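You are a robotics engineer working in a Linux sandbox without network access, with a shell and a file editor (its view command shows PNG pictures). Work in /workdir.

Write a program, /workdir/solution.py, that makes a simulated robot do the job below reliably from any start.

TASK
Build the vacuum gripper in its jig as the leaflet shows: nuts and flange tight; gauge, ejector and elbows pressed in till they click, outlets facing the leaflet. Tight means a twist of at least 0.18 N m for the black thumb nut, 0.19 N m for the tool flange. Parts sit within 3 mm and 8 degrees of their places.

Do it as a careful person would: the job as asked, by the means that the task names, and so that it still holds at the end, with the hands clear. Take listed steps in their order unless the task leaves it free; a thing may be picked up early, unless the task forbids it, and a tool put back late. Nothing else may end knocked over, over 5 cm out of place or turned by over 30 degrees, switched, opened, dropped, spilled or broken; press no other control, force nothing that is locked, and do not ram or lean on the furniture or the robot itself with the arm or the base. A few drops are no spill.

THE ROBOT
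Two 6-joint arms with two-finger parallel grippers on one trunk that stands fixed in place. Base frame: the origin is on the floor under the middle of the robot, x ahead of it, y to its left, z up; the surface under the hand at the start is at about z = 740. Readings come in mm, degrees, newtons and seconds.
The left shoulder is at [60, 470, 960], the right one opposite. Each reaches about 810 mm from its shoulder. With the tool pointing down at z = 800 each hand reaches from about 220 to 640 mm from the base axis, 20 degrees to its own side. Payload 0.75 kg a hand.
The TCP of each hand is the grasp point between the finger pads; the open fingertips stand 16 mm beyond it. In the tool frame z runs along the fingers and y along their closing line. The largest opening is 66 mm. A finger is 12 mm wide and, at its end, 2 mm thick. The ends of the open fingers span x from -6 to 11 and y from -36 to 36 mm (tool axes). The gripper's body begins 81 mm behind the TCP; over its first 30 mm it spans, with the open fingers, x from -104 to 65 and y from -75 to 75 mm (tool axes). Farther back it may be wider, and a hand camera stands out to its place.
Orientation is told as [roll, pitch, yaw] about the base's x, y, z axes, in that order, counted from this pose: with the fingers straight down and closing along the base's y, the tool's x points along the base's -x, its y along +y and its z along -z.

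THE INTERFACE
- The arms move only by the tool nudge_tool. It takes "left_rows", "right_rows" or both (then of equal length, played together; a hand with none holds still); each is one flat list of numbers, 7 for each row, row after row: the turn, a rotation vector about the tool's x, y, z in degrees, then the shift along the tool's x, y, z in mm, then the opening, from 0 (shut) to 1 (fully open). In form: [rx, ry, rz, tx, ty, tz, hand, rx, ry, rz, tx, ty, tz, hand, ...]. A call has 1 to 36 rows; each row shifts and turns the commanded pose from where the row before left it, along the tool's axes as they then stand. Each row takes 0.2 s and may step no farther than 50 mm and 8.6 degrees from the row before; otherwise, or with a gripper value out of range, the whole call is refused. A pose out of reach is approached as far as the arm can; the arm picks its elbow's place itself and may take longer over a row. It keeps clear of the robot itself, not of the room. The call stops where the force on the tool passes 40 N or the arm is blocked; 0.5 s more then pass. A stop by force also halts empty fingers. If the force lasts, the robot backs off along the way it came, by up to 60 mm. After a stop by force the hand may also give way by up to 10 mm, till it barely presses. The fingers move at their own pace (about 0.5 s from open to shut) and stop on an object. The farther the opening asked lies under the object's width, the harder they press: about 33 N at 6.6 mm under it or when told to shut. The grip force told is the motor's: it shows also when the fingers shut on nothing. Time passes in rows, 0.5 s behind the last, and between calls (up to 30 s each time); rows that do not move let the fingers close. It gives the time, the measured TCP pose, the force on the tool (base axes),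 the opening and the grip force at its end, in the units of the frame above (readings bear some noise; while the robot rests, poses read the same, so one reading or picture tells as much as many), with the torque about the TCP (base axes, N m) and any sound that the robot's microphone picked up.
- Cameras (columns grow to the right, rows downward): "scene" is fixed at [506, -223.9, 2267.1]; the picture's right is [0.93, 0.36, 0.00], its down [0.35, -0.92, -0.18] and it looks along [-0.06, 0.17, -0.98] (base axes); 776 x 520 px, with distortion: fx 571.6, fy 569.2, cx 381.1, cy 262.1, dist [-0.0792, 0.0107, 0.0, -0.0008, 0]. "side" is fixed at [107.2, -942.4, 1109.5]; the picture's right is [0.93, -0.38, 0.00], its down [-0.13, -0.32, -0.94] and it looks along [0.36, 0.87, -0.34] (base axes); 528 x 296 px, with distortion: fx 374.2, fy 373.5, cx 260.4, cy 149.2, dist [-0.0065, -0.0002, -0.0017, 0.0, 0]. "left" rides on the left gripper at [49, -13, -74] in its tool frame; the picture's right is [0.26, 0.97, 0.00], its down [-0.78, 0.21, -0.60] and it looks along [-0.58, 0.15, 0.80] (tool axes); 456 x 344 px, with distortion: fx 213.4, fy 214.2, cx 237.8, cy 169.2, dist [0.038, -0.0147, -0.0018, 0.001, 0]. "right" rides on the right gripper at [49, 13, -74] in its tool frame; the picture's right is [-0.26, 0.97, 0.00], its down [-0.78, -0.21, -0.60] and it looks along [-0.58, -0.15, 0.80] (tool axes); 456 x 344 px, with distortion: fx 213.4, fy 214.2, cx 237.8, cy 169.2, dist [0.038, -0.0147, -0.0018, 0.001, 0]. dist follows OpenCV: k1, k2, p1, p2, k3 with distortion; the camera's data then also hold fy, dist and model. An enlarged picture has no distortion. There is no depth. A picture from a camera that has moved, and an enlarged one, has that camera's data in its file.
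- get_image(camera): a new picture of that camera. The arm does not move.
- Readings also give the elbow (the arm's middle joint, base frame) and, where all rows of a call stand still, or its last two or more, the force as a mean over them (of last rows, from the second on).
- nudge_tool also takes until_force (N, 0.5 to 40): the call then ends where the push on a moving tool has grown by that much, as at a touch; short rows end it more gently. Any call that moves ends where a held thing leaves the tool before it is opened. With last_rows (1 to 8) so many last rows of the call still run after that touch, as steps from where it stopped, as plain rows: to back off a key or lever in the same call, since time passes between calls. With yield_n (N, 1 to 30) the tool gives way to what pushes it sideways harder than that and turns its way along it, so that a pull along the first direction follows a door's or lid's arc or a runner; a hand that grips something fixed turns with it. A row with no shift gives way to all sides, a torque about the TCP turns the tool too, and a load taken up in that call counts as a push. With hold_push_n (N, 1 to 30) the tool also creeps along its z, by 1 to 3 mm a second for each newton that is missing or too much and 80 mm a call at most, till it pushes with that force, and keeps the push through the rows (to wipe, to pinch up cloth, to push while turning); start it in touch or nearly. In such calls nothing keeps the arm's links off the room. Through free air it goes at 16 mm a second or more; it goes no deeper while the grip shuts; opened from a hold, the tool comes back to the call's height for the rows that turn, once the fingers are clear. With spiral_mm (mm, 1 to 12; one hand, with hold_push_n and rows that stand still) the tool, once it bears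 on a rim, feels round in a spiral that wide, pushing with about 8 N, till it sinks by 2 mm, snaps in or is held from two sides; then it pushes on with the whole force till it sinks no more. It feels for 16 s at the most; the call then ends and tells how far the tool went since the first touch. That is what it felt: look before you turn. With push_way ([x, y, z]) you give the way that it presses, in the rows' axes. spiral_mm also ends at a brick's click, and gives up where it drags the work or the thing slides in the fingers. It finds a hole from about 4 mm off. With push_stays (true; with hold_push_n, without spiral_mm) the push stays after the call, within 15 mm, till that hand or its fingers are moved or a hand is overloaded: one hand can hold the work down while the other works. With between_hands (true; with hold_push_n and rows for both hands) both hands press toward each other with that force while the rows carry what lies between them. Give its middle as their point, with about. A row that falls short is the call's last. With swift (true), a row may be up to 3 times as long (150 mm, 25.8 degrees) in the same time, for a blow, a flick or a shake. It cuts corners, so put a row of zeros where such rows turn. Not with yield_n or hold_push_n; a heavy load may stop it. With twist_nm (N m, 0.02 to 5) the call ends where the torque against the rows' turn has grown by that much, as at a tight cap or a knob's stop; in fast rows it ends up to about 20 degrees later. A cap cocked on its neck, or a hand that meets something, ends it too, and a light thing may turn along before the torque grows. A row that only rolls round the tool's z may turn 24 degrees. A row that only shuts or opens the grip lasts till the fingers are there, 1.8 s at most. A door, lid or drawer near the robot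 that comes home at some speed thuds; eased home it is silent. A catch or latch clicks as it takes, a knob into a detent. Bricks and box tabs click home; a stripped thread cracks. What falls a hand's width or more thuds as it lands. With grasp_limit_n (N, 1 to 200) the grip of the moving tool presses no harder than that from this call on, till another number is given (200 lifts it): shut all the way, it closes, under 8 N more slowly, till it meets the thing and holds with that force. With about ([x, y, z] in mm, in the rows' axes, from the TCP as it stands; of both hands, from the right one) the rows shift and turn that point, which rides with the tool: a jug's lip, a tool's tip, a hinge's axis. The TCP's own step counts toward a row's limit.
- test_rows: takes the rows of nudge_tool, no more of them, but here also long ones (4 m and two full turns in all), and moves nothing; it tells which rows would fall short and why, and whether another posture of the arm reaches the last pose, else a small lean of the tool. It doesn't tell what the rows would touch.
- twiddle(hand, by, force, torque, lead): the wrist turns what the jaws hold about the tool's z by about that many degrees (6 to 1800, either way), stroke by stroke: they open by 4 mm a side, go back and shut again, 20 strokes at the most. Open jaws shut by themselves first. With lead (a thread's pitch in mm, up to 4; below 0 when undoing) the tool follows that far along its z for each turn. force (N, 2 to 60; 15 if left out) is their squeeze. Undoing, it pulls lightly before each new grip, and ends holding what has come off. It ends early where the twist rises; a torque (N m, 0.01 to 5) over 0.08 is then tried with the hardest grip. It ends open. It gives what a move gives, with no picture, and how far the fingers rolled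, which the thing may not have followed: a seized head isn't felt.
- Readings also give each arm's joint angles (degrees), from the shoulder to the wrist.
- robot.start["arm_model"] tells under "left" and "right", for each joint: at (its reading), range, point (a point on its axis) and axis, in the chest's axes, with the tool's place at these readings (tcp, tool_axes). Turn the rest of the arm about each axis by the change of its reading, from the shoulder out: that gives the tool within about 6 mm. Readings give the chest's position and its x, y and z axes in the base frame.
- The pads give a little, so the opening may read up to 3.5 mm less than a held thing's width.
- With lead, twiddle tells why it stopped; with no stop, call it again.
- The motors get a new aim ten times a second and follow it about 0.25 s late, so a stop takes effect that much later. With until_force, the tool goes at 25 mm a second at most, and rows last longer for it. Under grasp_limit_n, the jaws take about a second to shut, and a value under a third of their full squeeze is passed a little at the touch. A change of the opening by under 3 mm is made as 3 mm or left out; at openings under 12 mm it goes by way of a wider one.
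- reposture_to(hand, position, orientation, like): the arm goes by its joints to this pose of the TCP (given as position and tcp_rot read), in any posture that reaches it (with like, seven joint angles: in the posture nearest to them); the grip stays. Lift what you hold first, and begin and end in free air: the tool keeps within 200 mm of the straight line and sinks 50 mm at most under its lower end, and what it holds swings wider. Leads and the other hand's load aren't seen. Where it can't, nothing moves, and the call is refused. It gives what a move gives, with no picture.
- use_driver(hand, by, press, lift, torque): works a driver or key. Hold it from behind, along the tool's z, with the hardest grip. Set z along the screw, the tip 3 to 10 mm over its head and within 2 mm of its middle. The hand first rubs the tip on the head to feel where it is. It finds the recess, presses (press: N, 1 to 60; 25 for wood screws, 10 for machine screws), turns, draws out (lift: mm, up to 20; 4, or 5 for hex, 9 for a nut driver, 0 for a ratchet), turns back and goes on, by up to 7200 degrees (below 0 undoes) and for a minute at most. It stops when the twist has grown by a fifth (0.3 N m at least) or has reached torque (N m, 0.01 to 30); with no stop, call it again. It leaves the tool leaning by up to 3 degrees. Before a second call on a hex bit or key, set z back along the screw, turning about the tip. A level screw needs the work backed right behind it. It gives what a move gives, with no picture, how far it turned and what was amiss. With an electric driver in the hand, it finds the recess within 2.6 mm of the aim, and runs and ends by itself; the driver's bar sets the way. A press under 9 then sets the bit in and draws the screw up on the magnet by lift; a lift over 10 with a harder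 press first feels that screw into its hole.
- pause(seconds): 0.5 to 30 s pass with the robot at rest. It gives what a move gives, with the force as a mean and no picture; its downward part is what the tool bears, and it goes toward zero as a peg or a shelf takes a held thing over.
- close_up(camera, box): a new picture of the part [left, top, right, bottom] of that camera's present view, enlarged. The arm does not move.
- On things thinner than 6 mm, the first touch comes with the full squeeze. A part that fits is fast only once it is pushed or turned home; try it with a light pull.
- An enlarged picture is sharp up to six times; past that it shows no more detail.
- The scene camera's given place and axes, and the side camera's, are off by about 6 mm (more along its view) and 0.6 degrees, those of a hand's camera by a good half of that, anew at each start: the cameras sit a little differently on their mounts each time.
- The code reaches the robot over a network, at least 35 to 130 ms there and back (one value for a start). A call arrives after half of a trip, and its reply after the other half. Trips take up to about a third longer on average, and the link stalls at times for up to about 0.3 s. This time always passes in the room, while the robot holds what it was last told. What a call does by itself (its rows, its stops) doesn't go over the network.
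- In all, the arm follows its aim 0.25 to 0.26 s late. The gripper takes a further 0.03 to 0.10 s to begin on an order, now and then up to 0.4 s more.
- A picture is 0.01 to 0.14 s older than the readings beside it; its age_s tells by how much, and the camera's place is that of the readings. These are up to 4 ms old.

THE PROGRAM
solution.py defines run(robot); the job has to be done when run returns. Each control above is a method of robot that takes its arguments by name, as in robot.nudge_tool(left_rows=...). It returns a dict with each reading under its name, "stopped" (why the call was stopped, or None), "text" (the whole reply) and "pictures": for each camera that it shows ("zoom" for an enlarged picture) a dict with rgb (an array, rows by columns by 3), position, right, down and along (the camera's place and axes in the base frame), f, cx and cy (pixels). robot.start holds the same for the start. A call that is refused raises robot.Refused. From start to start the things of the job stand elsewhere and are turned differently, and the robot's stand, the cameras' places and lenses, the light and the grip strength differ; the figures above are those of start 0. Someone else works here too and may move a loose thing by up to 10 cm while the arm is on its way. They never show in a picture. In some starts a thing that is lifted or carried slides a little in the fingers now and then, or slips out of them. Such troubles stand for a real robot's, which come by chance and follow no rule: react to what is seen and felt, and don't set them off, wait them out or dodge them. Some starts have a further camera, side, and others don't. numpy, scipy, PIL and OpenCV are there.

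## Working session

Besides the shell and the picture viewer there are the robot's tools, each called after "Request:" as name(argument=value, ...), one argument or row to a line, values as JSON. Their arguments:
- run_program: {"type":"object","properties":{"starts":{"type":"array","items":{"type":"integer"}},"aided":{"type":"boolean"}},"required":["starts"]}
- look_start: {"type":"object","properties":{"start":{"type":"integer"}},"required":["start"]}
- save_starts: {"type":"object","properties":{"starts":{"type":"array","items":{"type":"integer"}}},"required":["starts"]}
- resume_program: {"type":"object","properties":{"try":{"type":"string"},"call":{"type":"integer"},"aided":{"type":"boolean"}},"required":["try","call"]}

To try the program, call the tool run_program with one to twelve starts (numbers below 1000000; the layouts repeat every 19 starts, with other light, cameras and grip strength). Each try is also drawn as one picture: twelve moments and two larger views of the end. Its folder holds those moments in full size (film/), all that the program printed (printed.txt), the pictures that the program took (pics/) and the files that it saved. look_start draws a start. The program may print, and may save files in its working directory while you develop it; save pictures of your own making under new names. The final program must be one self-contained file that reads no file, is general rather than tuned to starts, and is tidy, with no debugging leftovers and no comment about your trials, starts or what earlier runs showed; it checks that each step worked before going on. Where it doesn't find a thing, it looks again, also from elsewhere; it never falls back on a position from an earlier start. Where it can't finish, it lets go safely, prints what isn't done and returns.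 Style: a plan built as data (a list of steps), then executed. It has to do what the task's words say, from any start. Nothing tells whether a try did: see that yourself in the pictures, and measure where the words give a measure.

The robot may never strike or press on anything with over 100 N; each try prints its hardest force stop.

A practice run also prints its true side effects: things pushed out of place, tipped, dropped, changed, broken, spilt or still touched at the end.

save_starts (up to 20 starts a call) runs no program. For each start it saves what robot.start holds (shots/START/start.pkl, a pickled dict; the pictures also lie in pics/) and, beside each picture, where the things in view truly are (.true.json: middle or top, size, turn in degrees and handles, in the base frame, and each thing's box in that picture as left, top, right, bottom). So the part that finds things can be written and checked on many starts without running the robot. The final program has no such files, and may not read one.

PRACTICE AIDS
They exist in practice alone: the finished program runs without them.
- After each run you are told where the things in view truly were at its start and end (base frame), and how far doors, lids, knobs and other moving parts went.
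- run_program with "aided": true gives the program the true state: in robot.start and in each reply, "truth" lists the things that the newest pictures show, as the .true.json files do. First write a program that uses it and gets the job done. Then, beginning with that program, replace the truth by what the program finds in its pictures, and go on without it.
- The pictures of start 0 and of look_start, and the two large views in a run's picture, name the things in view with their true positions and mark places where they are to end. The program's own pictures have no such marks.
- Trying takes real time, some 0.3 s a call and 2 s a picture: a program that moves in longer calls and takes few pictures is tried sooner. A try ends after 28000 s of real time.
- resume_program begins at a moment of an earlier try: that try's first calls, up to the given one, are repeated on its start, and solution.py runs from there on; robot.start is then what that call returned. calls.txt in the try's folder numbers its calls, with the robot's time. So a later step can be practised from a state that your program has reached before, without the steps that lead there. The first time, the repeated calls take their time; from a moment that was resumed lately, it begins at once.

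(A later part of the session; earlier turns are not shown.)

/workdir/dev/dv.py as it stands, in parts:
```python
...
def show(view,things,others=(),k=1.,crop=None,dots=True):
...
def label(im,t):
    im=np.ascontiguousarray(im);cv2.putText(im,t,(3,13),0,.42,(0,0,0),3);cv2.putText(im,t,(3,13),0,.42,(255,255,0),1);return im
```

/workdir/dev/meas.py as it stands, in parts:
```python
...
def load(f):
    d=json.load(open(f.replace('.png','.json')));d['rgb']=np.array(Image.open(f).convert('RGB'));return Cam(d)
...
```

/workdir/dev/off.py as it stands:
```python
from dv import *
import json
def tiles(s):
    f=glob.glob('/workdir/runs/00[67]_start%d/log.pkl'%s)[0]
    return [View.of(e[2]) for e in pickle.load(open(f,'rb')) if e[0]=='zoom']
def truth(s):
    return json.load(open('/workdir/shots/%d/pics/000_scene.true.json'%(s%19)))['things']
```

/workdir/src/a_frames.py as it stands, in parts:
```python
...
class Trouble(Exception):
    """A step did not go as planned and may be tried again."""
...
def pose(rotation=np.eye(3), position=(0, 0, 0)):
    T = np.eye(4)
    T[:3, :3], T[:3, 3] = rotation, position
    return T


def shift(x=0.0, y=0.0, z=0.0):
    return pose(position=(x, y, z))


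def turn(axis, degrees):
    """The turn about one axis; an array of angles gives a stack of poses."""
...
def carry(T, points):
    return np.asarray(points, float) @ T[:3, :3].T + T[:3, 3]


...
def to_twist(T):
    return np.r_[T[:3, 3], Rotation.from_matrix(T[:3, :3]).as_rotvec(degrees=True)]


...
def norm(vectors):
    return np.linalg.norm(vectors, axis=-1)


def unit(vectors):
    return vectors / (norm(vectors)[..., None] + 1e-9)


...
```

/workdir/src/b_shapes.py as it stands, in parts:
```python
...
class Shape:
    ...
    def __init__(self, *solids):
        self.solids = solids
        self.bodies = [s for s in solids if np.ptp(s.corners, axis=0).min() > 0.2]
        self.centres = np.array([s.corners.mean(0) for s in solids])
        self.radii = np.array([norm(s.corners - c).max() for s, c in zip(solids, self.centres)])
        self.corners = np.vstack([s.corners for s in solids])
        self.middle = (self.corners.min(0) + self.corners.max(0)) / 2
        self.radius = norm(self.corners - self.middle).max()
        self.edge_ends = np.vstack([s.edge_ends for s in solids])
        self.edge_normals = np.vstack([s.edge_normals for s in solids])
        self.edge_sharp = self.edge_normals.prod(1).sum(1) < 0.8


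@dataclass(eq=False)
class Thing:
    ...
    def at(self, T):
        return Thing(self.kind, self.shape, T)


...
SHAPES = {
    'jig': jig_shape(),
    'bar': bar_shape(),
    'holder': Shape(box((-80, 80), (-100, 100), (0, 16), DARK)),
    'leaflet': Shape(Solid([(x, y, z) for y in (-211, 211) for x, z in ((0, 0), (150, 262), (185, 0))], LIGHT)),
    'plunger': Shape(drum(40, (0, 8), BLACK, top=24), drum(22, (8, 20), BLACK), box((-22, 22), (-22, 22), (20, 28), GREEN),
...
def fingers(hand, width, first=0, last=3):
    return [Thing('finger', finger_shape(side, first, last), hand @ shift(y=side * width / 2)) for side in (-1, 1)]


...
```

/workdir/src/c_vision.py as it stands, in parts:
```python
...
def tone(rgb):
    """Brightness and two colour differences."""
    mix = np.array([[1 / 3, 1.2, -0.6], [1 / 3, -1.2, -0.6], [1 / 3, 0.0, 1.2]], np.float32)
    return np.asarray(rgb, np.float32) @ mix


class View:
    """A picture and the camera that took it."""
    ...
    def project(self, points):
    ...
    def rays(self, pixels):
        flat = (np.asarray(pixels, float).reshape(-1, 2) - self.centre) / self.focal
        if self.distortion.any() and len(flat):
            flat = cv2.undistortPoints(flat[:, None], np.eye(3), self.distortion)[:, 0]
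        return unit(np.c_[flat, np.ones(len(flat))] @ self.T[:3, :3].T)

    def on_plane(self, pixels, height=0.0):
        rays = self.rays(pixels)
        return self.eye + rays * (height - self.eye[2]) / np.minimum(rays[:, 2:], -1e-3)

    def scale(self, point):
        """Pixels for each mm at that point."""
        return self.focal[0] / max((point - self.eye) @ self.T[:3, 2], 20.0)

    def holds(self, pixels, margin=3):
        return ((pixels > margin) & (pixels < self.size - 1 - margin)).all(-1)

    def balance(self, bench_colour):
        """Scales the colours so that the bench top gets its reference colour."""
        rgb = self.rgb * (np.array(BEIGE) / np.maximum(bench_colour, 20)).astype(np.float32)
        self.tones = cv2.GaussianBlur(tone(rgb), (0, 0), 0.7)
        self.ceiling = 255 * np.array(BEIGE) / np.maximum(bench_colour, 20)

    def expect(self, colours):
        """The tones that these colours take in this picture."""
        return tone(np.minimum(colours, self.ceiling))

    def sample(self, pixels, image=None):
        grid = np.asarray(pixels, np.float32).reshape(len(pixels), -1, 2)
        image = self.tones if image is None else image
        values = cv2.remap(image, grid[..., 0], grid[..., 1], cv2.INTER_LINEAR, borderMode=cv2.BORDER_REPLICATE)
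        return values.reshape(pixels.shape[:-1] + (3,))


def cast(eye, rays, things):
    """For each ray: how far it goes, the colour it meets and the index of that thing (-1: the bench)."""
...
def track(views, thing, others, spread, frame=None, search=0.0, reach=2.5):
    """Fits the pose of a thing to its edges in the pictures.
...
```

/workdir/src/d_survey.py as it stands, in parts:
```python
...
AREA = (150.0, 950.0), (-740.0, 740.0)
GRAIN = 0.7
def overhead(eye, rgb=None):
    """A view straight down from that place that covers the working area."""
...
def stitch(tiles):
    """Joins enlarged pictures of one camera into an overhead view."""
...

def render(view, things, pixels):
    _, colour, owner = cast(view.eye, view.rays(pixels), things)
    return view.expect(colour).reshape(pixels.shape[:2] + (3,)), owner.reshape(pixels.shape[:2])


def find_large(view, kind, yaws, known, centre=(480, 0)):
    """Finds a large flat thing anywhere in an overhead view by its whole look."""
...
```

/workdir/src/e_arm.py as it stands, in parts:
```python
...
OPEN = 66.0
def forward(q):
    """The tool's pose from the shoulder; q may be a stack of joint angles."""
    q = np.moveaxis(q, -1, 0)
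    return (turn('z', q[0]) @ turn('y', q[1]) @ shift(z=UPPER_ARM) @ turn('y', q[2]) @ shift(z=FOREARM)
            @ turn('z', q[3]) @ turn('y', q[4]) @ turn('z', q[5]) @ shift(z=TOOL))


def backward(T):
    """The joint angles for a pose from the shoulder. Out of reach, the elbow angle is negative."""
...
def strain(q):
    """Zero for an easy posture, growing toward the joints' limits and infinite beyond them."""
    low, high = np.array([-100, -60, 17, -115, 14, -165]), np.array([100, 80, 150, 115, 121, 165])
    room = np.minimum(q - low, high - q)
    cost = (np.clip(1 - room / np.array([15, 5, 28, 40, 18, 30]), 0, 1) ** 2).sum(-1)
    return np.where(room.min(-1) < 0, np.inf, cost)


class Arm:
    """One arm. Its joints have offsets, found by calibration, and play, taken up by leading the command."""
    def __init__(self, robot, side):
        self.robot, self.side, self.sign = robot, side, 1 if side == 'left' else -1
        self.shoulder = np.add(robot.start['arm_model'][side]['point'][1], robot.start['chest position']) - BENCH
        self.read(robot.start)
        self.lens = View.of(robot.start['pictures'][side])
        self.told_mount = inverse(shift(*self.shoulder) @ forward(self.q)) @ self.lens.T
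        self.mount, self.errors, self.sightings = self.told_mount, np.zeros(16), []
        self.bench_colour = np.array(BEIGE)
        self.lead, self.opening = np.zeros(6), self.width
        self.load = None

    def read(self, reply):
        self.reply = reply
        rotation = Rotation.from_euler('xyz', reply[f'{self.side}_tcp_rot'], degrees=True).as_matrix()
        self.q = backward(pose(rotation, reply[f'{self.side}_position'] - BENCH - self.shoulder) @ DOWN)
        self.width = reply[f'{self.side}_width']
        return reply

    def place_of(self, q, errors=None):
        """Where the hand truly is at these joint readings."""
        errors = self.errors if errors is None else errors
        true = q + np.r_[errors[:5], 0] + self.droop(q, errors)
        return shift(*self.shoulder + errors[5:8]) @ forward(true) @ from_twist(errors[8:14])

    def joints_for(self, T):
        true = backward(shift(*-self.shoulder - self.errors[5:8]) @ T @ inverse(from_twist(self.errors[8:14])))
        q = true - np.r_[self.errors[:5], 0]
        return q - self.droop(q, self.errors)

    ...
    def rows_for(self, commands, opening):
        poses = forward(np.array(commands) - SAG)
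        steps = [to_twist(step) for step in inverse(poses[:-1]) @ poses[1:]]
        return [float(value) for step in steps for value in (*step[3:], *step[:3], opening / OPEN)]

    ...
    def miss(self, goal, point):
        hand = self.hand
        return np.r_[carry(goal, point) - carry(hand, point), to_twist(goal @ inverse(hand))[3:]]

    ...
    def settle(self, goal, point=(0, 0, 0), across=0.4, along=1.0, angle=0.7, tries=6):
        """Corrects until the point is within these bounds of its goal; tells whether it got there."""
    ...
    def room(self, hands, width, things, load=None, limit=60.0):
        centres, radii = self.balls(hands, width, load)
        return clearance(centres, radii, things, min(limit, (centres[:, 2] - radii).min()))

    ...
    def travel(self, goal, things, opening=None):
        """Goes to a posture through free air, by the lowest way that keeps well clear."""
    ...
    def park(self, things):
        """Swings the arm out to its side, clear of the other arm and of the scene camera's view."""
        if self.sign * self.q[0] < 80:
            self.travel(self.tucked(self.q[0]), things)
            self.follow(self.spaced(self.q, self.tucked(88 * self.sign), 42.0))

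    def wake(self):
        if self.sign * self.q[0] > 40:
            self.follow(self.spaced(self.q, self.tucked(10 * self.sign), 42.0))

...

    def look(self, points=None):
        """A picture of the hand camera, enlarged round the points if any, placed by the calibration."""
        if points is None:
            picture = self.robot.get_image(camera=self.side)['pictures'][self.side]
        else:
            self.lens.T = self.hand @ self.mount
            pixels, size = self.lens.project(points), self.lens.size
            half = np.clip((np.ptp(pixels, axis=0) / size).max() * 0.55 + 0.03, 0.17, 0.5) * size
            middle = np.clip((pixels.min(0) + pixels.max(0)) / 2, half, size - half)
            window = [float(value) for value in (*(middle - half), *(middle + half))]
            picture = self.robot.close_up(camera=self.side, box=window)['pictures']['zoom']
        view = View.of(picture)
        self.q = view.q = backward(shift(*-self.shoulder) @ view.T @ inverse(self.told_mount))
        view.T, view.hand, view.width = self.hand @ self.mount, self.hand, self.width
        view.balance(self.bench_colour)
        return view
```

```bash
cd /workdir
python3 - <<'E'
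p='/workdir/src/b_shapes.py';s=open(p).read()
s=s.replace("        self.edge_sharp = self.edge_normals.prod(1).sum(1) < 0.8\n","""        self.edge_sharp = self.edge_normals.prod(1).sum(1) < 0.8
        dots = np.vstack([np.linspace(a, b, int(norm(b - a) / 8) + 2) for a, b in self.edge_ends])
        self.skin = dots[np.unique(np.round(dots / 8), axis=0, return_index=True)[1]]
""")
open(p,'w').write(s)
p='/workdir/src/e_arm.py';s=open(p).read()
s=s.replace("""        self.told_mount = inverse(shift(*self.shoulder) @ forward(self.q)) @ self.lens.T
        self.mount, self.errors, self.sightings = self.told_mount, np.zeros(16), []
""","""        self.errors, self.sightings = np.zeros(16), []
        self.mount = inverse(self.hand) @ self.lens.T
""")
s=s.replace("""        self.q = view.q = backward(shift(*-self.shoulder) @ view.T @ inverse(self.told_mount))
        view.T, view.hand, view.width = self.hand @ self.mount, self.hand, self.width
""","""        view.T, view.q, view.width = self.hand @ self.mount, self.q, self.width
""")
s+='''    # ------------------------------------------------------------------------ calibrating

    def viewpoints(self, jig, things, count):
        """Postures, as different as can be, from which the hand camera sees much of the jig."""
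        random = np.random.default_rng(0).uniform(-1, 1, (6, 1500))
        aims = jig.T[:3, 3] + [-70, 110 * self.sign, 200] + random[:3].T * [130, 230, 45]
        hands = turn('z', 95 * random[3] - 40 * self.sign) @ turn('y', 28 * random[4]) @ turn('x', 25 * random[5]) @ DOWN
        hands[:, :3, 3] = aims
        marks = carry(jig.T, [(0, y, 20) for y in range(-180, 181, 30)])
        choices = []
        for hand, q in zip(hands, self.joints_for(hands)):
            self.lens.T = hand @ self.mount
            pixels = self.lens.project(marks)
            seen = self.lens.holds(pixels, 25) & (pixels[:, 1] < 110 + 1.4 * np.maximum(70 - abs(pixels[:, 0] - 240), 0))
            if seen.sum() >= 6 and strain(q) < 0.7 and hand[0, 3] > 270 and self.room([hand], OPEN, things, limit=70) >= 60:
                choices.append((seen.sum() * self.lens.scale(marks[seen].mean(0)), q))
        if len(choices) < count:
            raise Trouble('no view of the jig')
        pool = np.array([q for _, q in sorted(choices, key=lambda item: -item[0])])
        chosen = [pool[0]]
        while len(chosen) < count:
            apart = norm((pool[:, None] - chosen) / [12, 20, 25, 25, 25, 60]).min(1)
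            chosen.append(pool[apart.argmax()])
        ordered = [chosen.pop(0)]
        while chosen:
            ordered.append(chosen.pop(int(norm(np.array(chosen) - ordered[-1]).argmin())))
        return ordered

    def sight(self, view, jig, things):
        """Adds the camera's pose as the jig shows it, and fits the arm's errors to all such sightings."""
        unsure = len(self.sightings) < 3
        view.T = self.place_of(view.q) @ self.mount
        others = things + fingers(self.place_of(view.q), view.width)
        fits = []
        for roll in (0, -3, 3, -6, 6) if unsure else (0,):
            guess = jig.at(view.T @ turn('z', roll) @ inverse(view.T) @ jig.T)
            fit = track([view], guess, others, (15, 15, 15, 5, 5, 3), view.T, search=60 if unsure else 25, reach=7)
            fits.append(track([view], jig.at(fit.T), others, (9, 9, 9, 3, 3, 3), view.T, reach=3))
        fit = max(fits, key=lambda fit: fit.share * fit.count)
        if fit.share > 0.55 and fit.count > 60:
            covariance = inverse(fit.information + 1e-4 * np.eye(6)) + np.diag([0.3] * 3 + [0.05] * 3) ** 2
            seen = jig.T @ inverse(fit.T) @ view.T
            self.sightings.append((view.q, seen, np.linalg.cholesky(inverse(covariance)).T))
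            self.fit_errors()
        return fit

    def fit_errors(self):
        usual = np.array([2.5] * 5 + [12, 12, 6] + [4, 4, 4, 0.7, 0.7, 2.5] + [0.4, 0.4])
        qs = np.array([q for q, _, _ in self.sightings])

        def misfit(errors):
            cameras = self.place_of(qs, errors) @ self.mount
            return np.concatenate([root @ to_twist(inverse(camera) @ seen)
                                   for camera, (_, seen, root) in zip(cameras, self.sightings)] + [errors / usual])

        result = least_squares(misfit, self.errors, loss='soft_l1', f_scale=2.0, x_scale=usual)
        self.errors = result.x
        return result.fun[:-len(usual)].reshape(-1, 6)

'''
open(p,'w').write(s)
p='/workdir/src/d_survey.py';s=open(p).read()
s=s.replace('''def render(view''','''def scan(robot):
    """Takes enlarged scene pictures over the whole working area and joins them."""
    scene = View.of(robot.start['pictures']['scene'])
    grid = [(x, y, 0) for x in np.linspace(*AREA[0], 30) for y in np.linspace(*AREA[1], 50)]
    pixels = scene.project(grid)
    pixels = pixels[scene.holds(pixels, 0)]
    size = scene.size / np.clip(1 / (GRAIN * scene.scale(np.array([450.0, 0, 0]))), 2, 6)
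    low, high = np.maximum(pixels.min(0) - 4, 0), np.minimum(pixels.max(0) + 4, scene.size)
    starts = [np.linspace(a, b - s, int(np.ceil((b - a - s) / (0.92 * s))) + 1) for a, b, s in zip(low, high, size)]
    tiles = []
    for corner in itertools.product(*starts):
        if (abs(pixels - corner - size / 2) < size / 2).all(1).any():
            window = [float(value) for value in (*corner, *(corner + size))]
            tiles.append(View.of(robot.close_up(camera='scene', box=window)['pictures']['zoom']))
    return stitch(tiles)


def render(view''')
open(p,'w').write(s)
E
cat > solution.py <<'E'
import sys; sys.path.insert(0,'/workdir/dev')
from dv import *
def pack(v): return {k:x for k,x in v.__dict__.items() if k!='tones'}
def run(robot):
    D={'start':robot.start}
    arms=[Arm(robot,s) for s in ('left','right')]
    for a in arms: a.park([])
    v=scan(robot);D['scan']=pack(v);known=[]
    for kind,yaws,c in (('jig',range(-8,9,4),(450,0)),('holder',range(-90,90,10),(450,-300)),('bar',list(range(-32,33,4))+list(range(148,213,4)),(550,0))):
        th,f=find_large(v,kind,yaws,known,c);known.append(th)
    D['known']=[(t.kind,t.T) for t in known]
    jig=known[0];wall=[Thing('leaflet',SHAPES['leaflet'],shift(jig.T[0,3]+150,0))]
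    for a in arms:
        a.wake();D[a.side]=[]
        for k,q in enumerate(a.viewpoints(jig,known+wall,10)):
            a.travel(q,known+wall,opening=(66,40)[k%2])
            view=a.look()
            if k==0:
                px=np.stack(np.meshgrid(np.arange(20,440,12),np.arange(10,200,12)),-1).reshape(-1,2)
                P=view.on_plane(px);own=cast(view.eye,view.rays(px),known+fingers(a.hand,a.width))[2]
                ok=(own<0)&(P[:,0]>270)&(P[:,0]<650);a.bench_colour=np.median(view.sample(px[ok],view.rgb),0);view.balance(a.bench_colour)
            z=a.look(carry(a.hand,[(0,-40,16),(0,40,16),(0,-45,-25),(0,45,-25)])) if k<4 else None
            f=a.sight(view,jig,known[1:]);D[a.side].append((pack(view),z and pack(z)))
            D[a.side+'_colour']=a.bench_colour
            print(a.side,k,'q err',(a.q-q).round(1),'share %.2f n %d'%(f.share,f.count),file=open('out.txt','a'))
        print(a.side,len(a.sightings),a.errors)
        a.park(known+wall)
    pickle.dump(D,open('data.pkl','wb'))
E
python3 - <<'E'
import sys; sys.path.insert(0,'/workdir/dev')
from dv import *
class Rb: pass
rb=Rb();rb.start=pickle.load(open(f'/workdir/shots/0/start.pkl','rb'))
for J in ((435,54),(520,8),(372,150)):
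  jig=Thing('jig',SHAPES['jig'],shift(*J));wall=[Thing('leaflet',SHAPES['leaflet'],shift(jig.T[0,3]+150,0))]
  for s in ('left','right'):
    a=Arm(rb,s);t=time.time();q=np.array(a.viewpoints(jig,[jig]+wall,10));print(time.time()-t,q.min(0),q.max(0))
E
```

```text
0.2195589542388916 [ -72.42  -17.47   27.96  -36.81   40.72 -109.47] [ -2.83  59.89 131.39  33.02 100.4  143.39]
0.1417858600616455 [ 16.18  -7.39  24.1  -30.45  34.62 -97.76] [ 76.75  65.72 119.91  32.8  100.19 116.47]
0.1406564712524414 [ -71.24  -11.22   25.04  -28.23   35.25 -117.07] [ -4.86  57.36 130.69  33.06 107.34 114.23]
0.13418078422546387 [   8.86    3.68   24.66  -34.51   31.32 -120.17] [ 67.18  59.49 115.19  26.76 107.54 110.83]
0.1795516014099121 [-67.73 -15.5   36.8  -29.37  25.26 -86.94] [ 23.26  50.52 132.25  29.49 107.79 116.63]
0.1223745346069336 [  31.87    8.88   26.22  -30.67   30.09 -104.24] [ 73.87  59.13 111.9   27.18 102.65  97.48]
```

Request:
run_program(
  starts=[0,21,43,66],
)

```text
start 0: the program ran to its end; ended at 114 s after 73 calls; force stops 0; side effects: none; picture: runs/010_start0/film.png
truly, at the start (base frame, mm): suction plunger middle [691.0, 283.0, 788.0], turned -151.0 degrees; blue spring middle [530.0, 293.0, 756.0], turned -170.0 degrees; suction plunger middle [437.0, 322.0, 788.0], turned 93.0 degrees; blue spring middle [430.0, 544.0, 756.0], turned 105.0 degrees; suction plunger middle [317.0, 191.0, 788.0], turned 164.0 degrees; blue spring middle [313.0, 358.0, 756.0], turned 104.0 degrees; suction plunger middle [258.0, 477.0, 788.0], turned -143.0 degrees; blue spring middle [539.0, 496.0, 756.0], turned -169.0 degrees; vacuum bar middle [542.0, 51.0, 750.0], turned -87.0 degrees; black thumb nut middle [603.0, -385.0,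 747.0], turned -18.0 degrees; black thumb nut middle [546.0, -385.0, 747.0], turned -170.0 degrees; black thumb nut middle [238.0, -98.0, 747.0], turned -14.0 degrees; black thumb nut middle [329.0, -146.0, 747.0], turned 163.0 degrees; tool flange middle [323.0, 95.0, 766.0], turned 61.0 degrees; vacuum gauge middle [261.0, -397.0, 763.0], turned 18.0 degrees; vacuum ejector middle [485.0, -184.0, 750.0], turned -41.0 degrees
truly, at the end (base frame, mm): suction plunger middle [691.0, 283.0, 788.0], turned -151.0 degrees; blue spring middle [530.0, 293.0, 756.0], turned -170.0 degrees; suction plunger middle [437.0, 322.0, 788.0], turned 93.0 degrees; blue spring middle [430.0, 544.0, 756.0], turned 105.0 degrees; suction plunger middle [317.0, 191.0, 788.0], turned 164.0 degrees; blue spring middle [313.0, 358.0, 756.0], turned 104.0 degrees; suction plunger middle [258.0, 477.0, 788.0], turned -143.0 degrees; blue spring middle [539.0, 496.0, 756.0], turned -169.0 degrees; vacuum bar middle [542.0, 51.0, 750.0], turned -87.0 degrees; black thumb nut middle [603.0, -385.0, 747.0], turned -18.0 degrees; black thumb nut middle [546.0, -385.0, 747.0], turned -170.0 degrees; black thumb nut middle [238.0, -98.0, 747.0], turned -14.0 degrees; black thumb nut middle [329.0, -146.0, 747.0], turned 163.0 degrees; tool flange middle [323.0, 95.0, 766.0], turned 61.0 degrees; vacuum gauge middle [261.0, -397.0, 763.0], turned 18.0 degrees; vacuum ejector middle [485.0, -184.0, 750.0], turned -41.0 degrees
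left 10 [-1.52  0.28 -0.44  4.48  0.28  0.65  4.39 -0.9  -5.8   6.52  6.11 -0.8  -0.04  0.8   0.09 -0.13]
right 10 [-0.31 -0.9  -0.07  0.64  0.96  2.15  8.12 -3.73 -3.08 -1.74  2.76  0.47  0.05  0.79  0.15  0.24]

start 21: the program ran to its end; ended at 119 s after 70 calls; force stops 0; side effects: none; picture: runs/010_start21/film.png
truly, at the start (base frame, mm): suction plunger middle [561.0, 532.0, 788.0], turned -99.0 degrees; blue spring middle [491.0, 307.0, 756.0], turned 20.0 degrees; suction plunger middle [302.0, 551.0, 788.0], turned -38.0 degrees; blue spring middle [286.0, 425.0, 756.0], turned -148.0 degrees; suction plunger middle [327.0, 70.0, 788.0], turned -127.0 degrees; blue spring middle [584.0, 375.0, 756.0], turned -155.0 degrees; suction plunger middle [345.0, 372.0, 788.0], turned -105.0 degrees; blue spring middle [254.0, 299.0, 756.0], turned -156.0 degrees; vacuum bar middle [566.0, 63.0, 750.0], turned -81.0 degrees; black thumb nut middle [311.0, -43.0, 747.0], turned -96.0 degrees; black thumb nut middle [241.0, -65.0, 747.0], turned -154.0 degrees; black thumb nut middle [266.0, -246.0, 747.0], turned 120.0 degrees; black thumb nut middle [330.0, -303.0, 747.0], turned 150.0 degrees; tool flange middle [313.0, -128.0, 766.0], turned -48.0 degrees; vacuum gauge middle [615.0, -246.0, 763.0], turned 92.0 degrees; vacuum ejector middle [575.0, -405.0, 750.0], turned 77.0 degrees
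truly, at the end (base frame, mm): suction plunger middle [561.0, 532.0, 788.0], turned -99.0 degrees; blue spring middle [491.0, 307.0, 756.0], turned 20.0 degrees; suction plunger middle [302.0, 551.0, 788.0], turned -38.0 degrees; blue spring middle [286.0, 425.0, 756.0], turned -148.0 degrees; suction plunger middle [327.0, 70.0, 788.0], turned -127.0 degrees; blue spring middle [584.0, 375.0, 756.0], turned -155.0 degrees; suction plunger middle [345.0, 372.0, 788.0], turned -105.0 degrees; blue spring middle [254.0, 299.0, 756.0], turned -156.0 degrees; vacuum bar middle [566.0, 63.0, 750.0], turned -81.0 degrees; black thumb nut middle [311.0, -43.0, 747.0], turned -96.0 degrees; black thumb nut middle [241.0, -65.0, 747.0], turned -154.0 degrees; black thumb nut middle [266.0, -246.0, 747.0], turned 120.0 degrees; black thumb nut middle [330.0, -303.0, 747.0], turned 150.0 degrees; tool flange middle [313.0, -128.0, 766.0], turned -48.0 degrees; vacuum gauge middle [615.0, -246.0, 763.0], turned 92.0 degrees; vacuum ejector middle [575.0, -405.0, 750.0], turned 77.0 degrees
left 10 [ 0.02  0.25 -0.47 -1.02  0.05 14.    5.55  0.55  2.82 -2.13 -9.14  0.01  0.04  1.01 -0.04  0.11]
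right 10 [ 0.09  0.37 -0.35 -0.73  1.73 17.8   4.52  1.2  -0.11  2.   -0.16 -0.09 -0.25  1.09  0.02  0.13]

start 43: the program ran to its end; ended at 117 s after 73 calls; force stops 0; side effects: none; picture: runs/010_start43/film.png
truly, at the start (base frame, mm): suction plunger middle [283.0, 239.0, 788.0], turned -52.0 degrees; blue spring middle [289.0, 323.0, 756.0], turned 27.0 degrees; suction plunger middle [383.0, 595.0, 788.0], turned 169.0 degrees; blue spring middle [359.0, 417.0, 756.0], turned 148.0 degrees; suction plunger middle [260.0, 464.0, 788.0], turned -9.0 degrees; blue spring middle [363.0, 473.0, 756.0], turned -12.0 degrees; suction plunger middle [548.0, 344.0, 788.0], turned -101.0 degrees; blue spring middle [243.0, 625.0, 756.0], turned -121.0 degrees; vacuum bar middle [440.0, 157.0, 750.0], turned 93.0 degrees; black thumb nut middle [209.0, -87.0, 747.0], turned -36.0 degrees; black thumb nut middle [539.0, -218.0, 747.0], turned -17.0 degrees; black thumb nut middle [272.0, -176.0, 747.0], turned 167.0 degrees; black thumb nut middle [203.0, -254.0, 747.0], turned -51.0 degrees; tool flange middle [225.0, 137.0, 766.0], turned 38.0 degrees; vacuum gauge middle [315.0, -77.0, 763.0], turned -79.0 degrees; vacuum ejector middle [232.0, 18.0, 750.0], turned 23.0 degrees
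truly, at the end (base frame, mm): suction plunger middle [283.0, 239.0, 788.0], turned -52.0 degrees; blue spring middle [289.0, 323.0, 756.0], turned 27.0 degrees; suction plunger middle [383.0, 595.0, 788.0], turned 169.0 degrees; blue spring middle [359.0, 417.0, 756.0], turned 148.0 degrees; suction plunger middle [260.0, 464.0, 788.0], turned -9.0 degrees; blue spring middle [363.0, 473.0, 756.0], turned -12.0 degrees; suction plunger middle [548.0, 344.0, 788.0], turned -101.0 degrees; blue spring middle [243.0, 625.0, 756.0], turned -121.0 degrees; vacuum bar middle [440.0, 157.0, 750.0], turned 93.0 degrees; black thumb nut middle [209.0, -87.0, 747.0], turned -36.0 degrees; black thumb nut middle [539.0, -218.0, 747.0], turned -17.0 degrees; black thumb nut middle [272.0, -176.0, 747.0], turned 167.0 degrees; black thumb nut middle [203.0, -254.0, 747.0], turned -51.0 degrees; tool flange middle [225.0, 137.0, 766.0], turned 38.0 degrees; vacuum gauge middle [315.0, -77.0, 763.0], turned -79.0 degrees; vacuum ejector middle [232.0, 18.0, 750.0], turned 23.0 degrees
left 9 [-0.59  0.23 -0.53  3.53  1.35  9.46  1.08 -2.73  4.79  5.02 -0.36 -0.1   0.19  1.96 -0.01 -0.13]
right 10 [ 0.76 -0.44  0.   -1.2   2.39 21.78  5.57 -2.17  6.39  3.2  -2.08  0.11  0.13  1.97  0.13 -0.08]

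start 66: the program crashed; ended at 0 s after 1 calls; force stops 0; side effects: none; picture: runs/010_start66/film.png
truly, at the start (base frame, mm): suction plunger middle [367.0, 126.0, 788.0], turned -69.0 degrees; blue spring middle [587.0, 322.0, 756.0], turned -46.0 degrees; suction plunger middle [422.0, 446.0, 788.0], turned 121.0 degrees; blue spring middle [652.0, 119.0, 756.0], turned 81.0 degrees; suction plunger middle [403.0, 293.0, 788.0], turned -71.0 degrees; blue spring middle [564.0, 257.0, 756.0], turned -109.0 degrees; suction plunger middle [575.0, 385.0, 788.0], turned 117.0 degrees; blue spring middle [523.0, 554.0, 756.0], turned -21.0 degrees; vacuum bar middle [567.0, 25.0, 750.0], turned -95.0 degrees; black thumb nut middle [342.0, -207.0, 747.0], turned 89.0 degrees; black thumb nut middle [353.0, 14.0, 747.0], turned 144.0 degrees; black thumb nut middle [378.0, -260.0, 747.0], turned -10.0 degrees; black thumb nut middle [720.0, -289.0, 747.0], turned -34.0 degrees; tool flange middle [668.0, -111.0, 766.0], turned -138.0 degrees; vacuum gauge middle [379.0, -66.0, 763.0], turned 155.0 degrees; vacuum ejector middle [305.0, -406.0, 750.0], turned -153.0 degrees
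truly, at the end (base frame, mm): suction plunger middle [367.0, 126.0, 788.0], turned -69.0 degrees; blue spring middle [587.0, 322.0, 756.0], turned -46.0 degrees; suction plunger middle [422.0, 446.0, 788.0], turned 121.0 degrees; blue spring middle [652.0, 119.0, 756.0], turned 81.0 degrees; suction plunger middle [403.0, 293.0, 788.0], turned -71.0 degrees; blue spring middle [564.0, 257.0, 756.0], turned -109.0 degrees; suction plunger middle [575.0, 385.0, 788.0], turned 117.0 degrees; blue spring middle [523.0, 554.0, 756.0], turned -21.0 degrees; vacuum bar middle [567.0, 25.0, 750.0], turned -95.0 degrees; black thumb nut middle [342.0, -207.0, 747.0], turned 89.0 degrees; black thumb nut middle [353.0, 14.0, 747.0], turned 144.0 degrees; black thumb nut middle [378.0, -260.0, 747.0], turned -10.0 degrees; black thumb nut middle [720.0, -289.0, 747.0], turned -34.0 degrees; tool flange middle [668.0, -111.0, 766.0], turned -138.0 degrees; vacuum gauge middle [379.0, -66.0, 763.0], turned 155.0 degrees; vacuum ejector middle [305.0, -406.0, 750.0], turned -153.0 degrees
Traceback (most recent call last):
  File "solution.py", line 7, in run
    for a in arms: a.park([])
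                   ~~~~~~^^^^
  File "/workdir/src/e_arm.py", line 209, in park
    self.travel(self.tucked(self.q[0]), things)
    ~~~~~~~~~~~^^^^^^^^^^^^^^^^^^^^^^^^^^^^^^^^
  File "/workdir/src/e_arm.py", line 199, in travel
    if self.follow([q for a, b in best[1] for q in self.spaced(a, b)], opening)['stopped']:
       ~~~~~~~~~~~^^^^^^^^^^^^^^^^^^^^^^^^^^^^^^^^^^^^^^^^^^^^^^^^^^^^^^^^^^^^^
  File "/workdir/src/e_arm.py", line 99, in follow
    self.read(self.robot.nudge_tool(**{f'{self.side}_rows': self.rows_for(commands, self.opening)}, **options))
              ~~~~~~~~~~~~~~~~~~~~~^^^^^^^^^^^^^^^^^^^^^^^^^^^^^^^^^^^^^^^^^^^^^^^^^^^^^^^^^^^^^^^^^^^^^^^^^^^
Refused: 1.0015151515151515 is not a number from 0 to 1
```

```bash
cd /workdir; sed -i 's/self.lead, self.opening = np.zeros(6), self.width/self.lead, self.opening = np.zeros(6), OPEN/; s/\*step\[:3\], opening \/ OPEN)/*step[:3], np.clip(opening \/ OPEN, 0, 1))/' src/e_arm.py; cat runs/010_start0/out.txt | head -10; cat >> dev/off.py <<'E'
class Rb: pass
def unpack(d,colour=None):
    v=View.__new__(View);v.__dict__.update(d);v.tones=None
    if colour is not None: v.balance(colour)
    return v
def load_cal(path):
    D=pickle.load(open(path+'/data.pkl','rb'));rb=Rb();rb.start=D['start'];D['rb']=rb
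    v=unpack(D['scan']);m=v.project([(x,y,0) for x in range(280,680,10) for y in range(-560,560,10)]);v.balance(np.median(v.sample(m,v.rgb),0));D['scan']=v
    D['known']=[Thing(k,SHAPES[k],T) for k,T in D['known']]
    for s in ('left','right'):
        c=D[s+'_colour'];D[s]=[(unpack(a,c),b and unpack(b,c)) for a,b in D[s]]
    return D
E
cat > /tmp/t.py <<'E'
import sys; sys.path.insert(0,'/workdir/dev')
from off import *
ims=[]
for st in (0,21,43):
    D=load_cal(f'runs/010_start{st}');jig=D['known'][0]
    for s in ('left','right'):
        a=Arm(D['rb'],s);t=time.time()
        fs=[a.sight(v,jig,D['known'][1:]) for v,z in D[s]]
        r=a.fit_errors();print(st,s,D[s+'_colour'],[round(f.share,2) for f in fs],'rms',np.sqrt((r**2).mean()).round(2),time.time()-t)
        if s=='right' and st<40:
            for v,z in D[s][:3]:
                v.T=a.place_of(v.q)@a.mount;ims.append(show(v,[jig]+fingers(a.place_of(v.q),v.width),k=1.1))
grid(ims,3)
E
python3 /tmp/t.py
```

```text
left 0 q err [-1.1 -0.3  0.4 -0.2  0.5 -0.4] share 0.78 n 149
left 1 q err [ 0.3 -0.3  0.2  0.3  0.2 -0.1] share 0.83 n 217
left 2 q err [ 0.1  0.2  0.7 -0.3 -0.6  0.6] share 0.85 n 288
left 3 q err [ 0.1  1.9 -3.5 -0.1  1.8  0.5] share 0.72 n 290
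left 4 q err [ 0.2  0.5 -0.5 -0.1  0.2  0.1] share 0.88 n 134
left 5 q err [-0.1 -0.5  0.4 -0.1 -0.5 -0.1] share 0.87 n 254
left 6 q err [-0.  -0.2 -0.3 -0.1  0.2  0.7] share 0.88 n 247
left 7 q err [ 0.4 -0.8  1.7  0.4 -0.8 -0.1] share 0.81 n 130
left 8 q err [-0.5 -0.2 -0.  -0.4 -0.2 -0.2] share 0.88 n 253
left 9 q err [ 0.8 -0.7  0.1 -0.8  0.2  1.5] share 0.79 n 159
0 left [195. 190. 159.] [np.float64(0.78), np.float64(0.83), np.float64(0.85), np.float64(0.72), np.float64(0.88), np.float64(0.87), np.float64(0.88), np.float64(0.81), np.float64(0.88), np.float64(0.79)] rms 1.03 2.8731813430786133
0 right [253. 234. 196.] [np.float64(0.69), np.float64(0.79), np.float64(0.74), np.float64(0.69), np.float64(0.8), np.float64(0.78), np.float64(0.83), np.float64(0.78), np.float64(0.79), np.float64(0.76)] rms 1.15 3.9724011421203613
21 left [212. 198. 174.] [np.float64(0.71), np.float64(0.84), np.float64(0.8), np.float64(0.83), np.float64(0.82), np.float64(0.7), np.float64(0.83), np.float64(0.74), np.float64(0.73), np.float64(0.81)] rms 1.13 3.341763973236084
21 right [188. 185. 170.] [np.float64(0.73), np.float64(0.81), np.float64(0.85), np.float64(0.75), np.float64(0.73), np.float64(0.8), np.float64(0.69), np.float64(0.74), np.float64(0.72), np.float64(0.76)] rms 1.1 3.567277193069458
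43 left [221. 209. 171.] [np.float64(0.24), np.float64(0.81), np.float64(0.9), np.float64(0.69), np.float64(0.62), np.float64(0.76), np.float64(0.75), np.float64(0.8), np.float64(0.88), np.float64(0.66)] rms 0.8 3.5187606811523438
43 right [220. 214. 180.] [np.float64(0.61), np.float64(0.84), np.float64(0.89), np.float64(0.67), np.float64(0.78), np.float64(0.78), np.float64(0.68), np.float64(0.72), np.float64(0.7), np.float64(0.8)] rms 1.05 3.754591226577759
```

View /tmp/m.png

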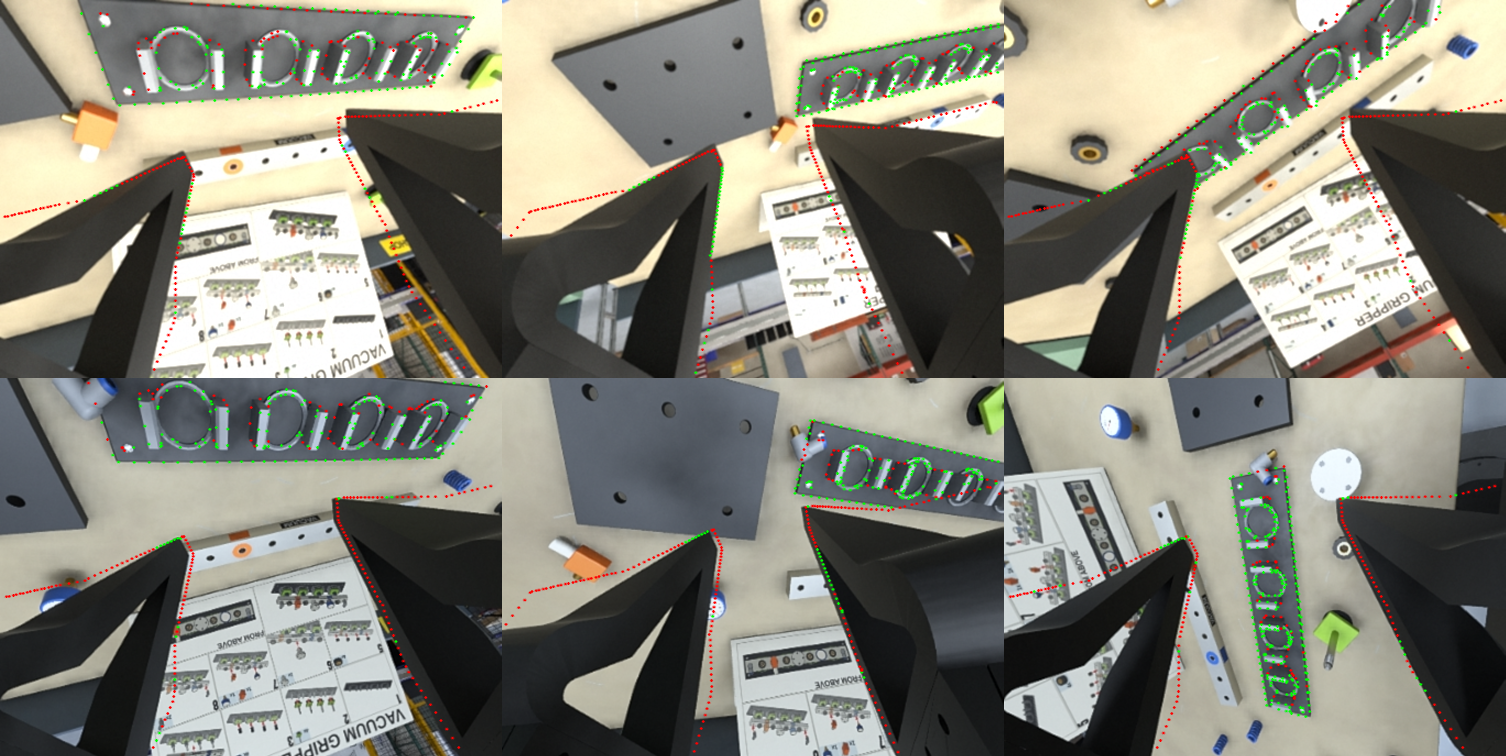

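```bash
cd /workdir; cat > /tmp/t.py <<'E'
import sys; sys.path.insert(0,'/workdir/dev')
from off import *
rows=[];cache={}
for s in range(19,38):
    v=stitch(tiles(s));known=[]
    for kind,yaws,c in (('jig',range(-4,5,4),(450,0)),('holder',range(-10,11,10),(450,-300)),('bar',list(range(-16,17,4))+list(range(176,185,4)),(550,0))):
        th,f=find_large(v,kind,yaws,known,c);known.append(th)
    cache[s]=(v.rgb,v.eye,[(t.kind,t.T) for t in known])
pickle.dump(cache,open('/tmp/mos.pkl','wb'))
E
python3 /tmp/t.py; cat >> dev/off.py <<'E'
def mosaics():
    for s,(rgb,eye,kn) in pickle.load(open('/tmp/mos.pkl','rb')).items():
        v=overhead(eye,rgb);m=v.project([(x,y,0) for x in range(280,680,10) for y in range(-560,560,10)]);v.bench=np.median(v.sample(m,v.rgb),0);v.balance(v.bench)
        yield s,v,[Thing(k,SHAPES[k],T) for k,T in kn]
E
cat > /tmp/t.py <<'E'
import sys; sys.path.insert(0,'/workdir/dev')
from off import *
cols=[]
for s,v,known in mosaics():
    tr=truth(s);tb=[t for t in tr if 'bar' in t['name']][0];off=known[2].T[:2,3]-tb['centre'][:2]
    v.rgb=np.uint8(np.clip(v.rgb*np.array(BEIGE)/v.bench,0,255));col=[]
    for n in ('plunger','spring','nut','flange','gauge','ejector'):
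        t=[t for t in tr if n in t['name']][0];P=np.r_[t['centre'][:2]+off,t['centre'][2]-740]
        col.append(show(v,[],crop=(P,40,78)))
    col.append(show(v,[],crop=(carry(known[2].T,[0,90,20]),40,78)));col.append(show(v,[],crop=(carry(known[0].T,[0,-170,20]),60,78)))
    cols.append(np.vstack(col))
grid(cols,19)
E
python3 /tmp/t.py
```

```text
(no output)
```

View /tmp/m.png

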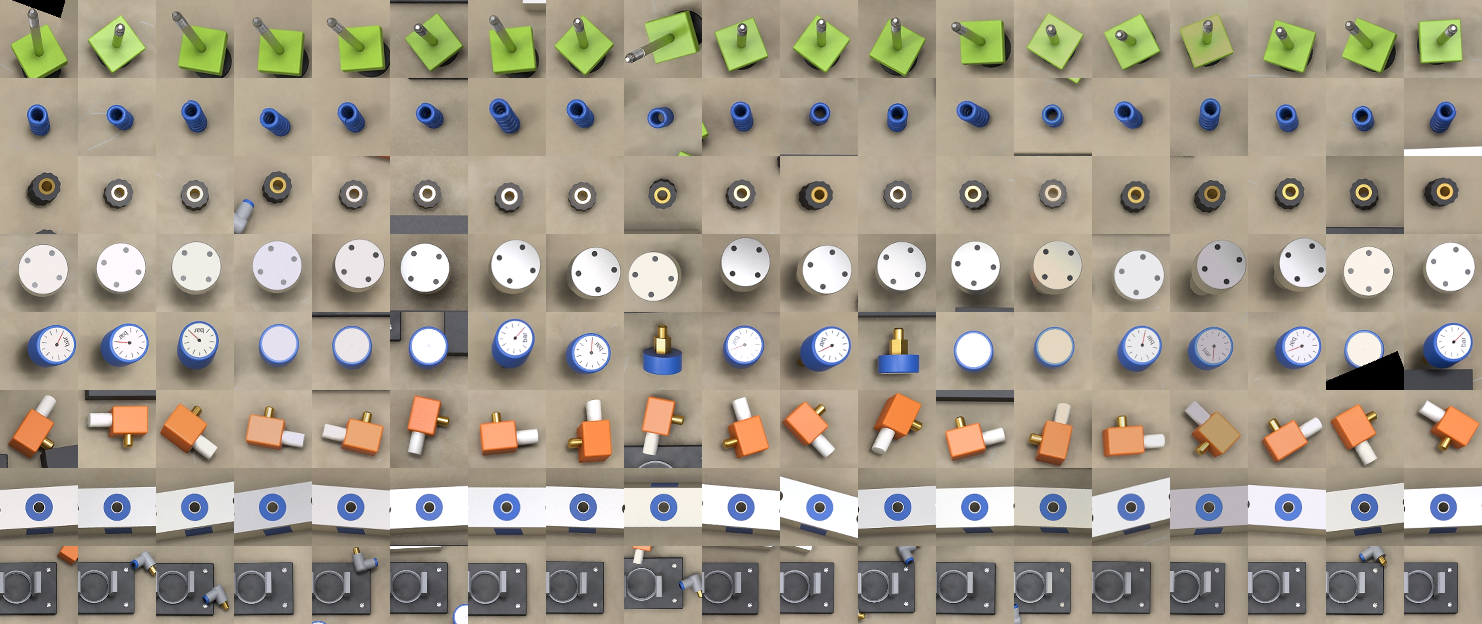

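```bash
cd /workdir; python3 - <<'E'
p='/workdir/src/e_arm.py';s=open(p).read()
s=s.replace("""    def look(self, points=None):""","""    def look(self, things, points=None):""")
s=s.replace("""        view.balance(self.bench_colour)
        return view
""","""        pixels = np.stack(np.meshgrid(*(np.linspace(5, n - 5, 30) for n in view.size)), -1).reshape(-1, 2)
        spots = view.on_plane(pixels)
        bare = cast(view.eye, view.rays(pixels), things + fingers(self.hand, self.width))[2] < 0
        bare &= (abs(spots[:, 0] - 520) < 270) & (abs(spots[:, 1]) < 620)
        if bare.sum() > 25:
            colours = view.sample(pixels[bare], view.rgb)
            self.bench_colour = np.median(colours[colours.sum(1) >= np.percentile(colours.sum(1), 35)], 0)
        view.balance(self.bench_colour)
        return view
""")
open(p,'w').write(s)
p='/workdir/src/c_vision.py';s=open(p).read()
s=s.replace("""        rgb = self.rgb * (np.array(BEIGE) / np.maximum(bench_colour, 20)).astype(np.float32)
        self.tones = cv2.GaussianBlur(tone(rgb), (0, 0), 0.7)
        self.ceiling = 255 * np.array(BEIGE) / np.maximum(bench_colour, 20)
""","""        self.gain = np.float32(np.array(BEIGE) / np.maximum(bench_colour, 20))
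        self.tones = cv2.GaussianBlur(tone(self.rgb * self.gain), (0, 0), 0.7)
""").replace("np.minimum(colours, self.ceiling)","np.minimum(colours, 255 * self.gain)")
open(p,'w').write(s)
p='/workdir/dev/off.py';s=open(p).read()
s=s.replace("    if colour is not None: v.balance(colour)\n","    if colour is None and 'gain' in d: colour=np.array(BEIGE)/d['gain']\n    if colour is not None: v.balance(colour)\n")
open(p,'w').write(s)
import sys; sys.path.insert(0,'/workdir/dev')
from off import *
D=load_cal('runs/010_start0');v=D['scan']
print(D['known'][2].T[:2,3])
grid([label(show(v,[],crop=([x,y,8],50,300)),str((x,y))) for x,y in ((280,15),(330,-490))]+[show(v,[],k=.3)],3)
E
```

```text
[543.59  57.9 ]
```

View /tmp/m.png

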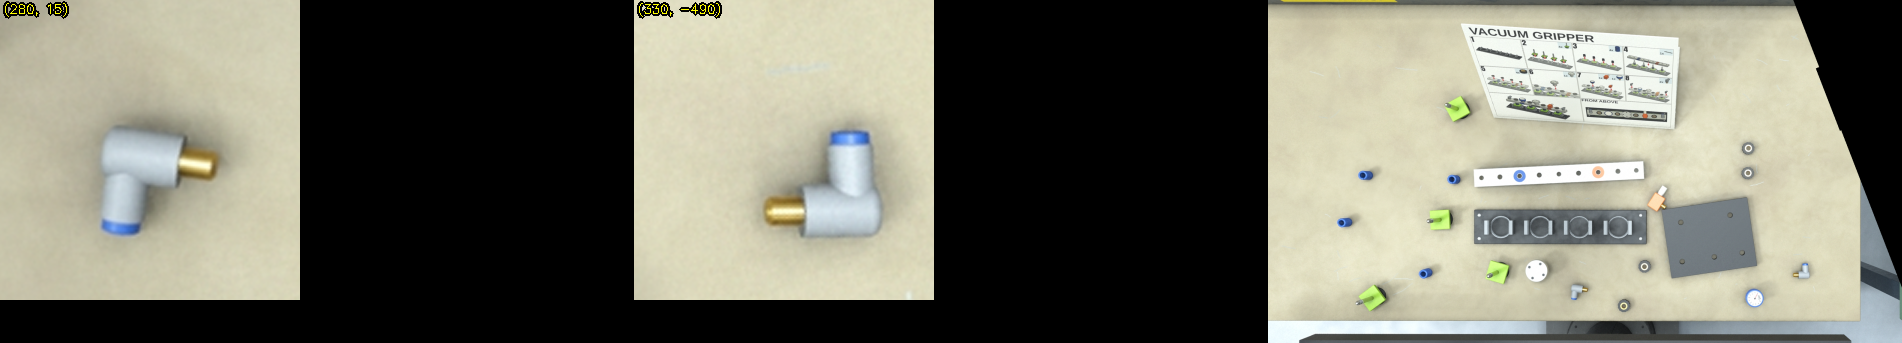

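```bash
cd /workdir; cat > solution.py <<'E'
import sys; sys.path.insert(0,'/workdir/dev')
from off import *
def pack(v): return {k:x for k,x in v.__dict__.items() if k!='tones'}
def run(robot):
    out=open('out.txt','a')
    D=load_cal('/workdir/runs/010_start0');known=D['known'];jig=known[0]
    arms={s:Arm(robot,s) for s in ('left','right')}
    for s,a in arms.items():
        for v,z in D[s]: a.sight(v,jig,known[1:])
        a.park([])
    things=known+[Thing('leaflet',SHAPES['leaflet'],shift(668,5)@turn('z',-3.5))]
    for t in truth(0):
        k=[k for k in SHAPES if k in t['name']][0]
        if k=='bar': continue
        things.append(Thing(k,SHAPES[k if k!='ejector' else 'nut'],shift(t['centre'][0]+2,t['centre'][1]+7)@turn('z',t['yaw'])))
    R={}
    todo={'left':[('plunger',(439,329,48),60),('spring',(432,551,16),28),('flange',(325,102,26),40),('bar',(538,148,10),60),('jig',carry(jig.T,[0,135,15]),55)],
          'right':[('nut',(331,-139,7),24),('ejector',(487,-177,10),42),('gauge',(263,-390,23),36),('elbow',(322,-490,9),32)]}
    for s,a in arms.items():
        a.wake();R[s]=(a.errors,a.mount)
        for kind,P,r in todo[s]:
            P=np.array(P,float);ch=[]
            for yaw in range(-180,180,15):
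                for pitch in (0,-20,20):
                    H=turn('z',yaw)@turn('y',pitch)@DOWN;C=H@a.mount
                    way=C[:3,:3]@unit(np.array([0.02*a.sign,-.36,1]));H[:3,3]=P-way*(120+r)-C[:3,3]
                    q=a.joints_for(H)
                    if strain(q)<.8 and H[0,3]>200 and a.room([H],66,things)>18: ch.append((way,q,H))
            if not ch: print('none',kind);continue
            sel=[min(ch,key=lambda c:-c[0][2])]
            while len(sel)<4: sel.append(max(ch,key=lambda c:min(norm(c[0]-d[0]) for d in sel)))
            R[kind]=[]
            for way,q,H in sel:
                a.travel(q,things,66);errs=[]
                for i in range(6):
                    errs.append(a.miss(H,(0,0,16)))
                    if a.settle(H,(0,0,16),tries=0): break
                    a.settle(H,(0,0,16),tries=1)
                print(kind,' | '.join('%.1f %.1f %.1f'%(norm(e[:2]),e[2],norm(e[3:])) for e in errs),file=out)
                R[kind].append(pack(a.look(things,P+r*np.r_[np.eye(3),-np.eye(3)])))
        a.park(things)
    pickle.dump(R,open('close.pkl','wb'))
E
```

```text
(no output)
```

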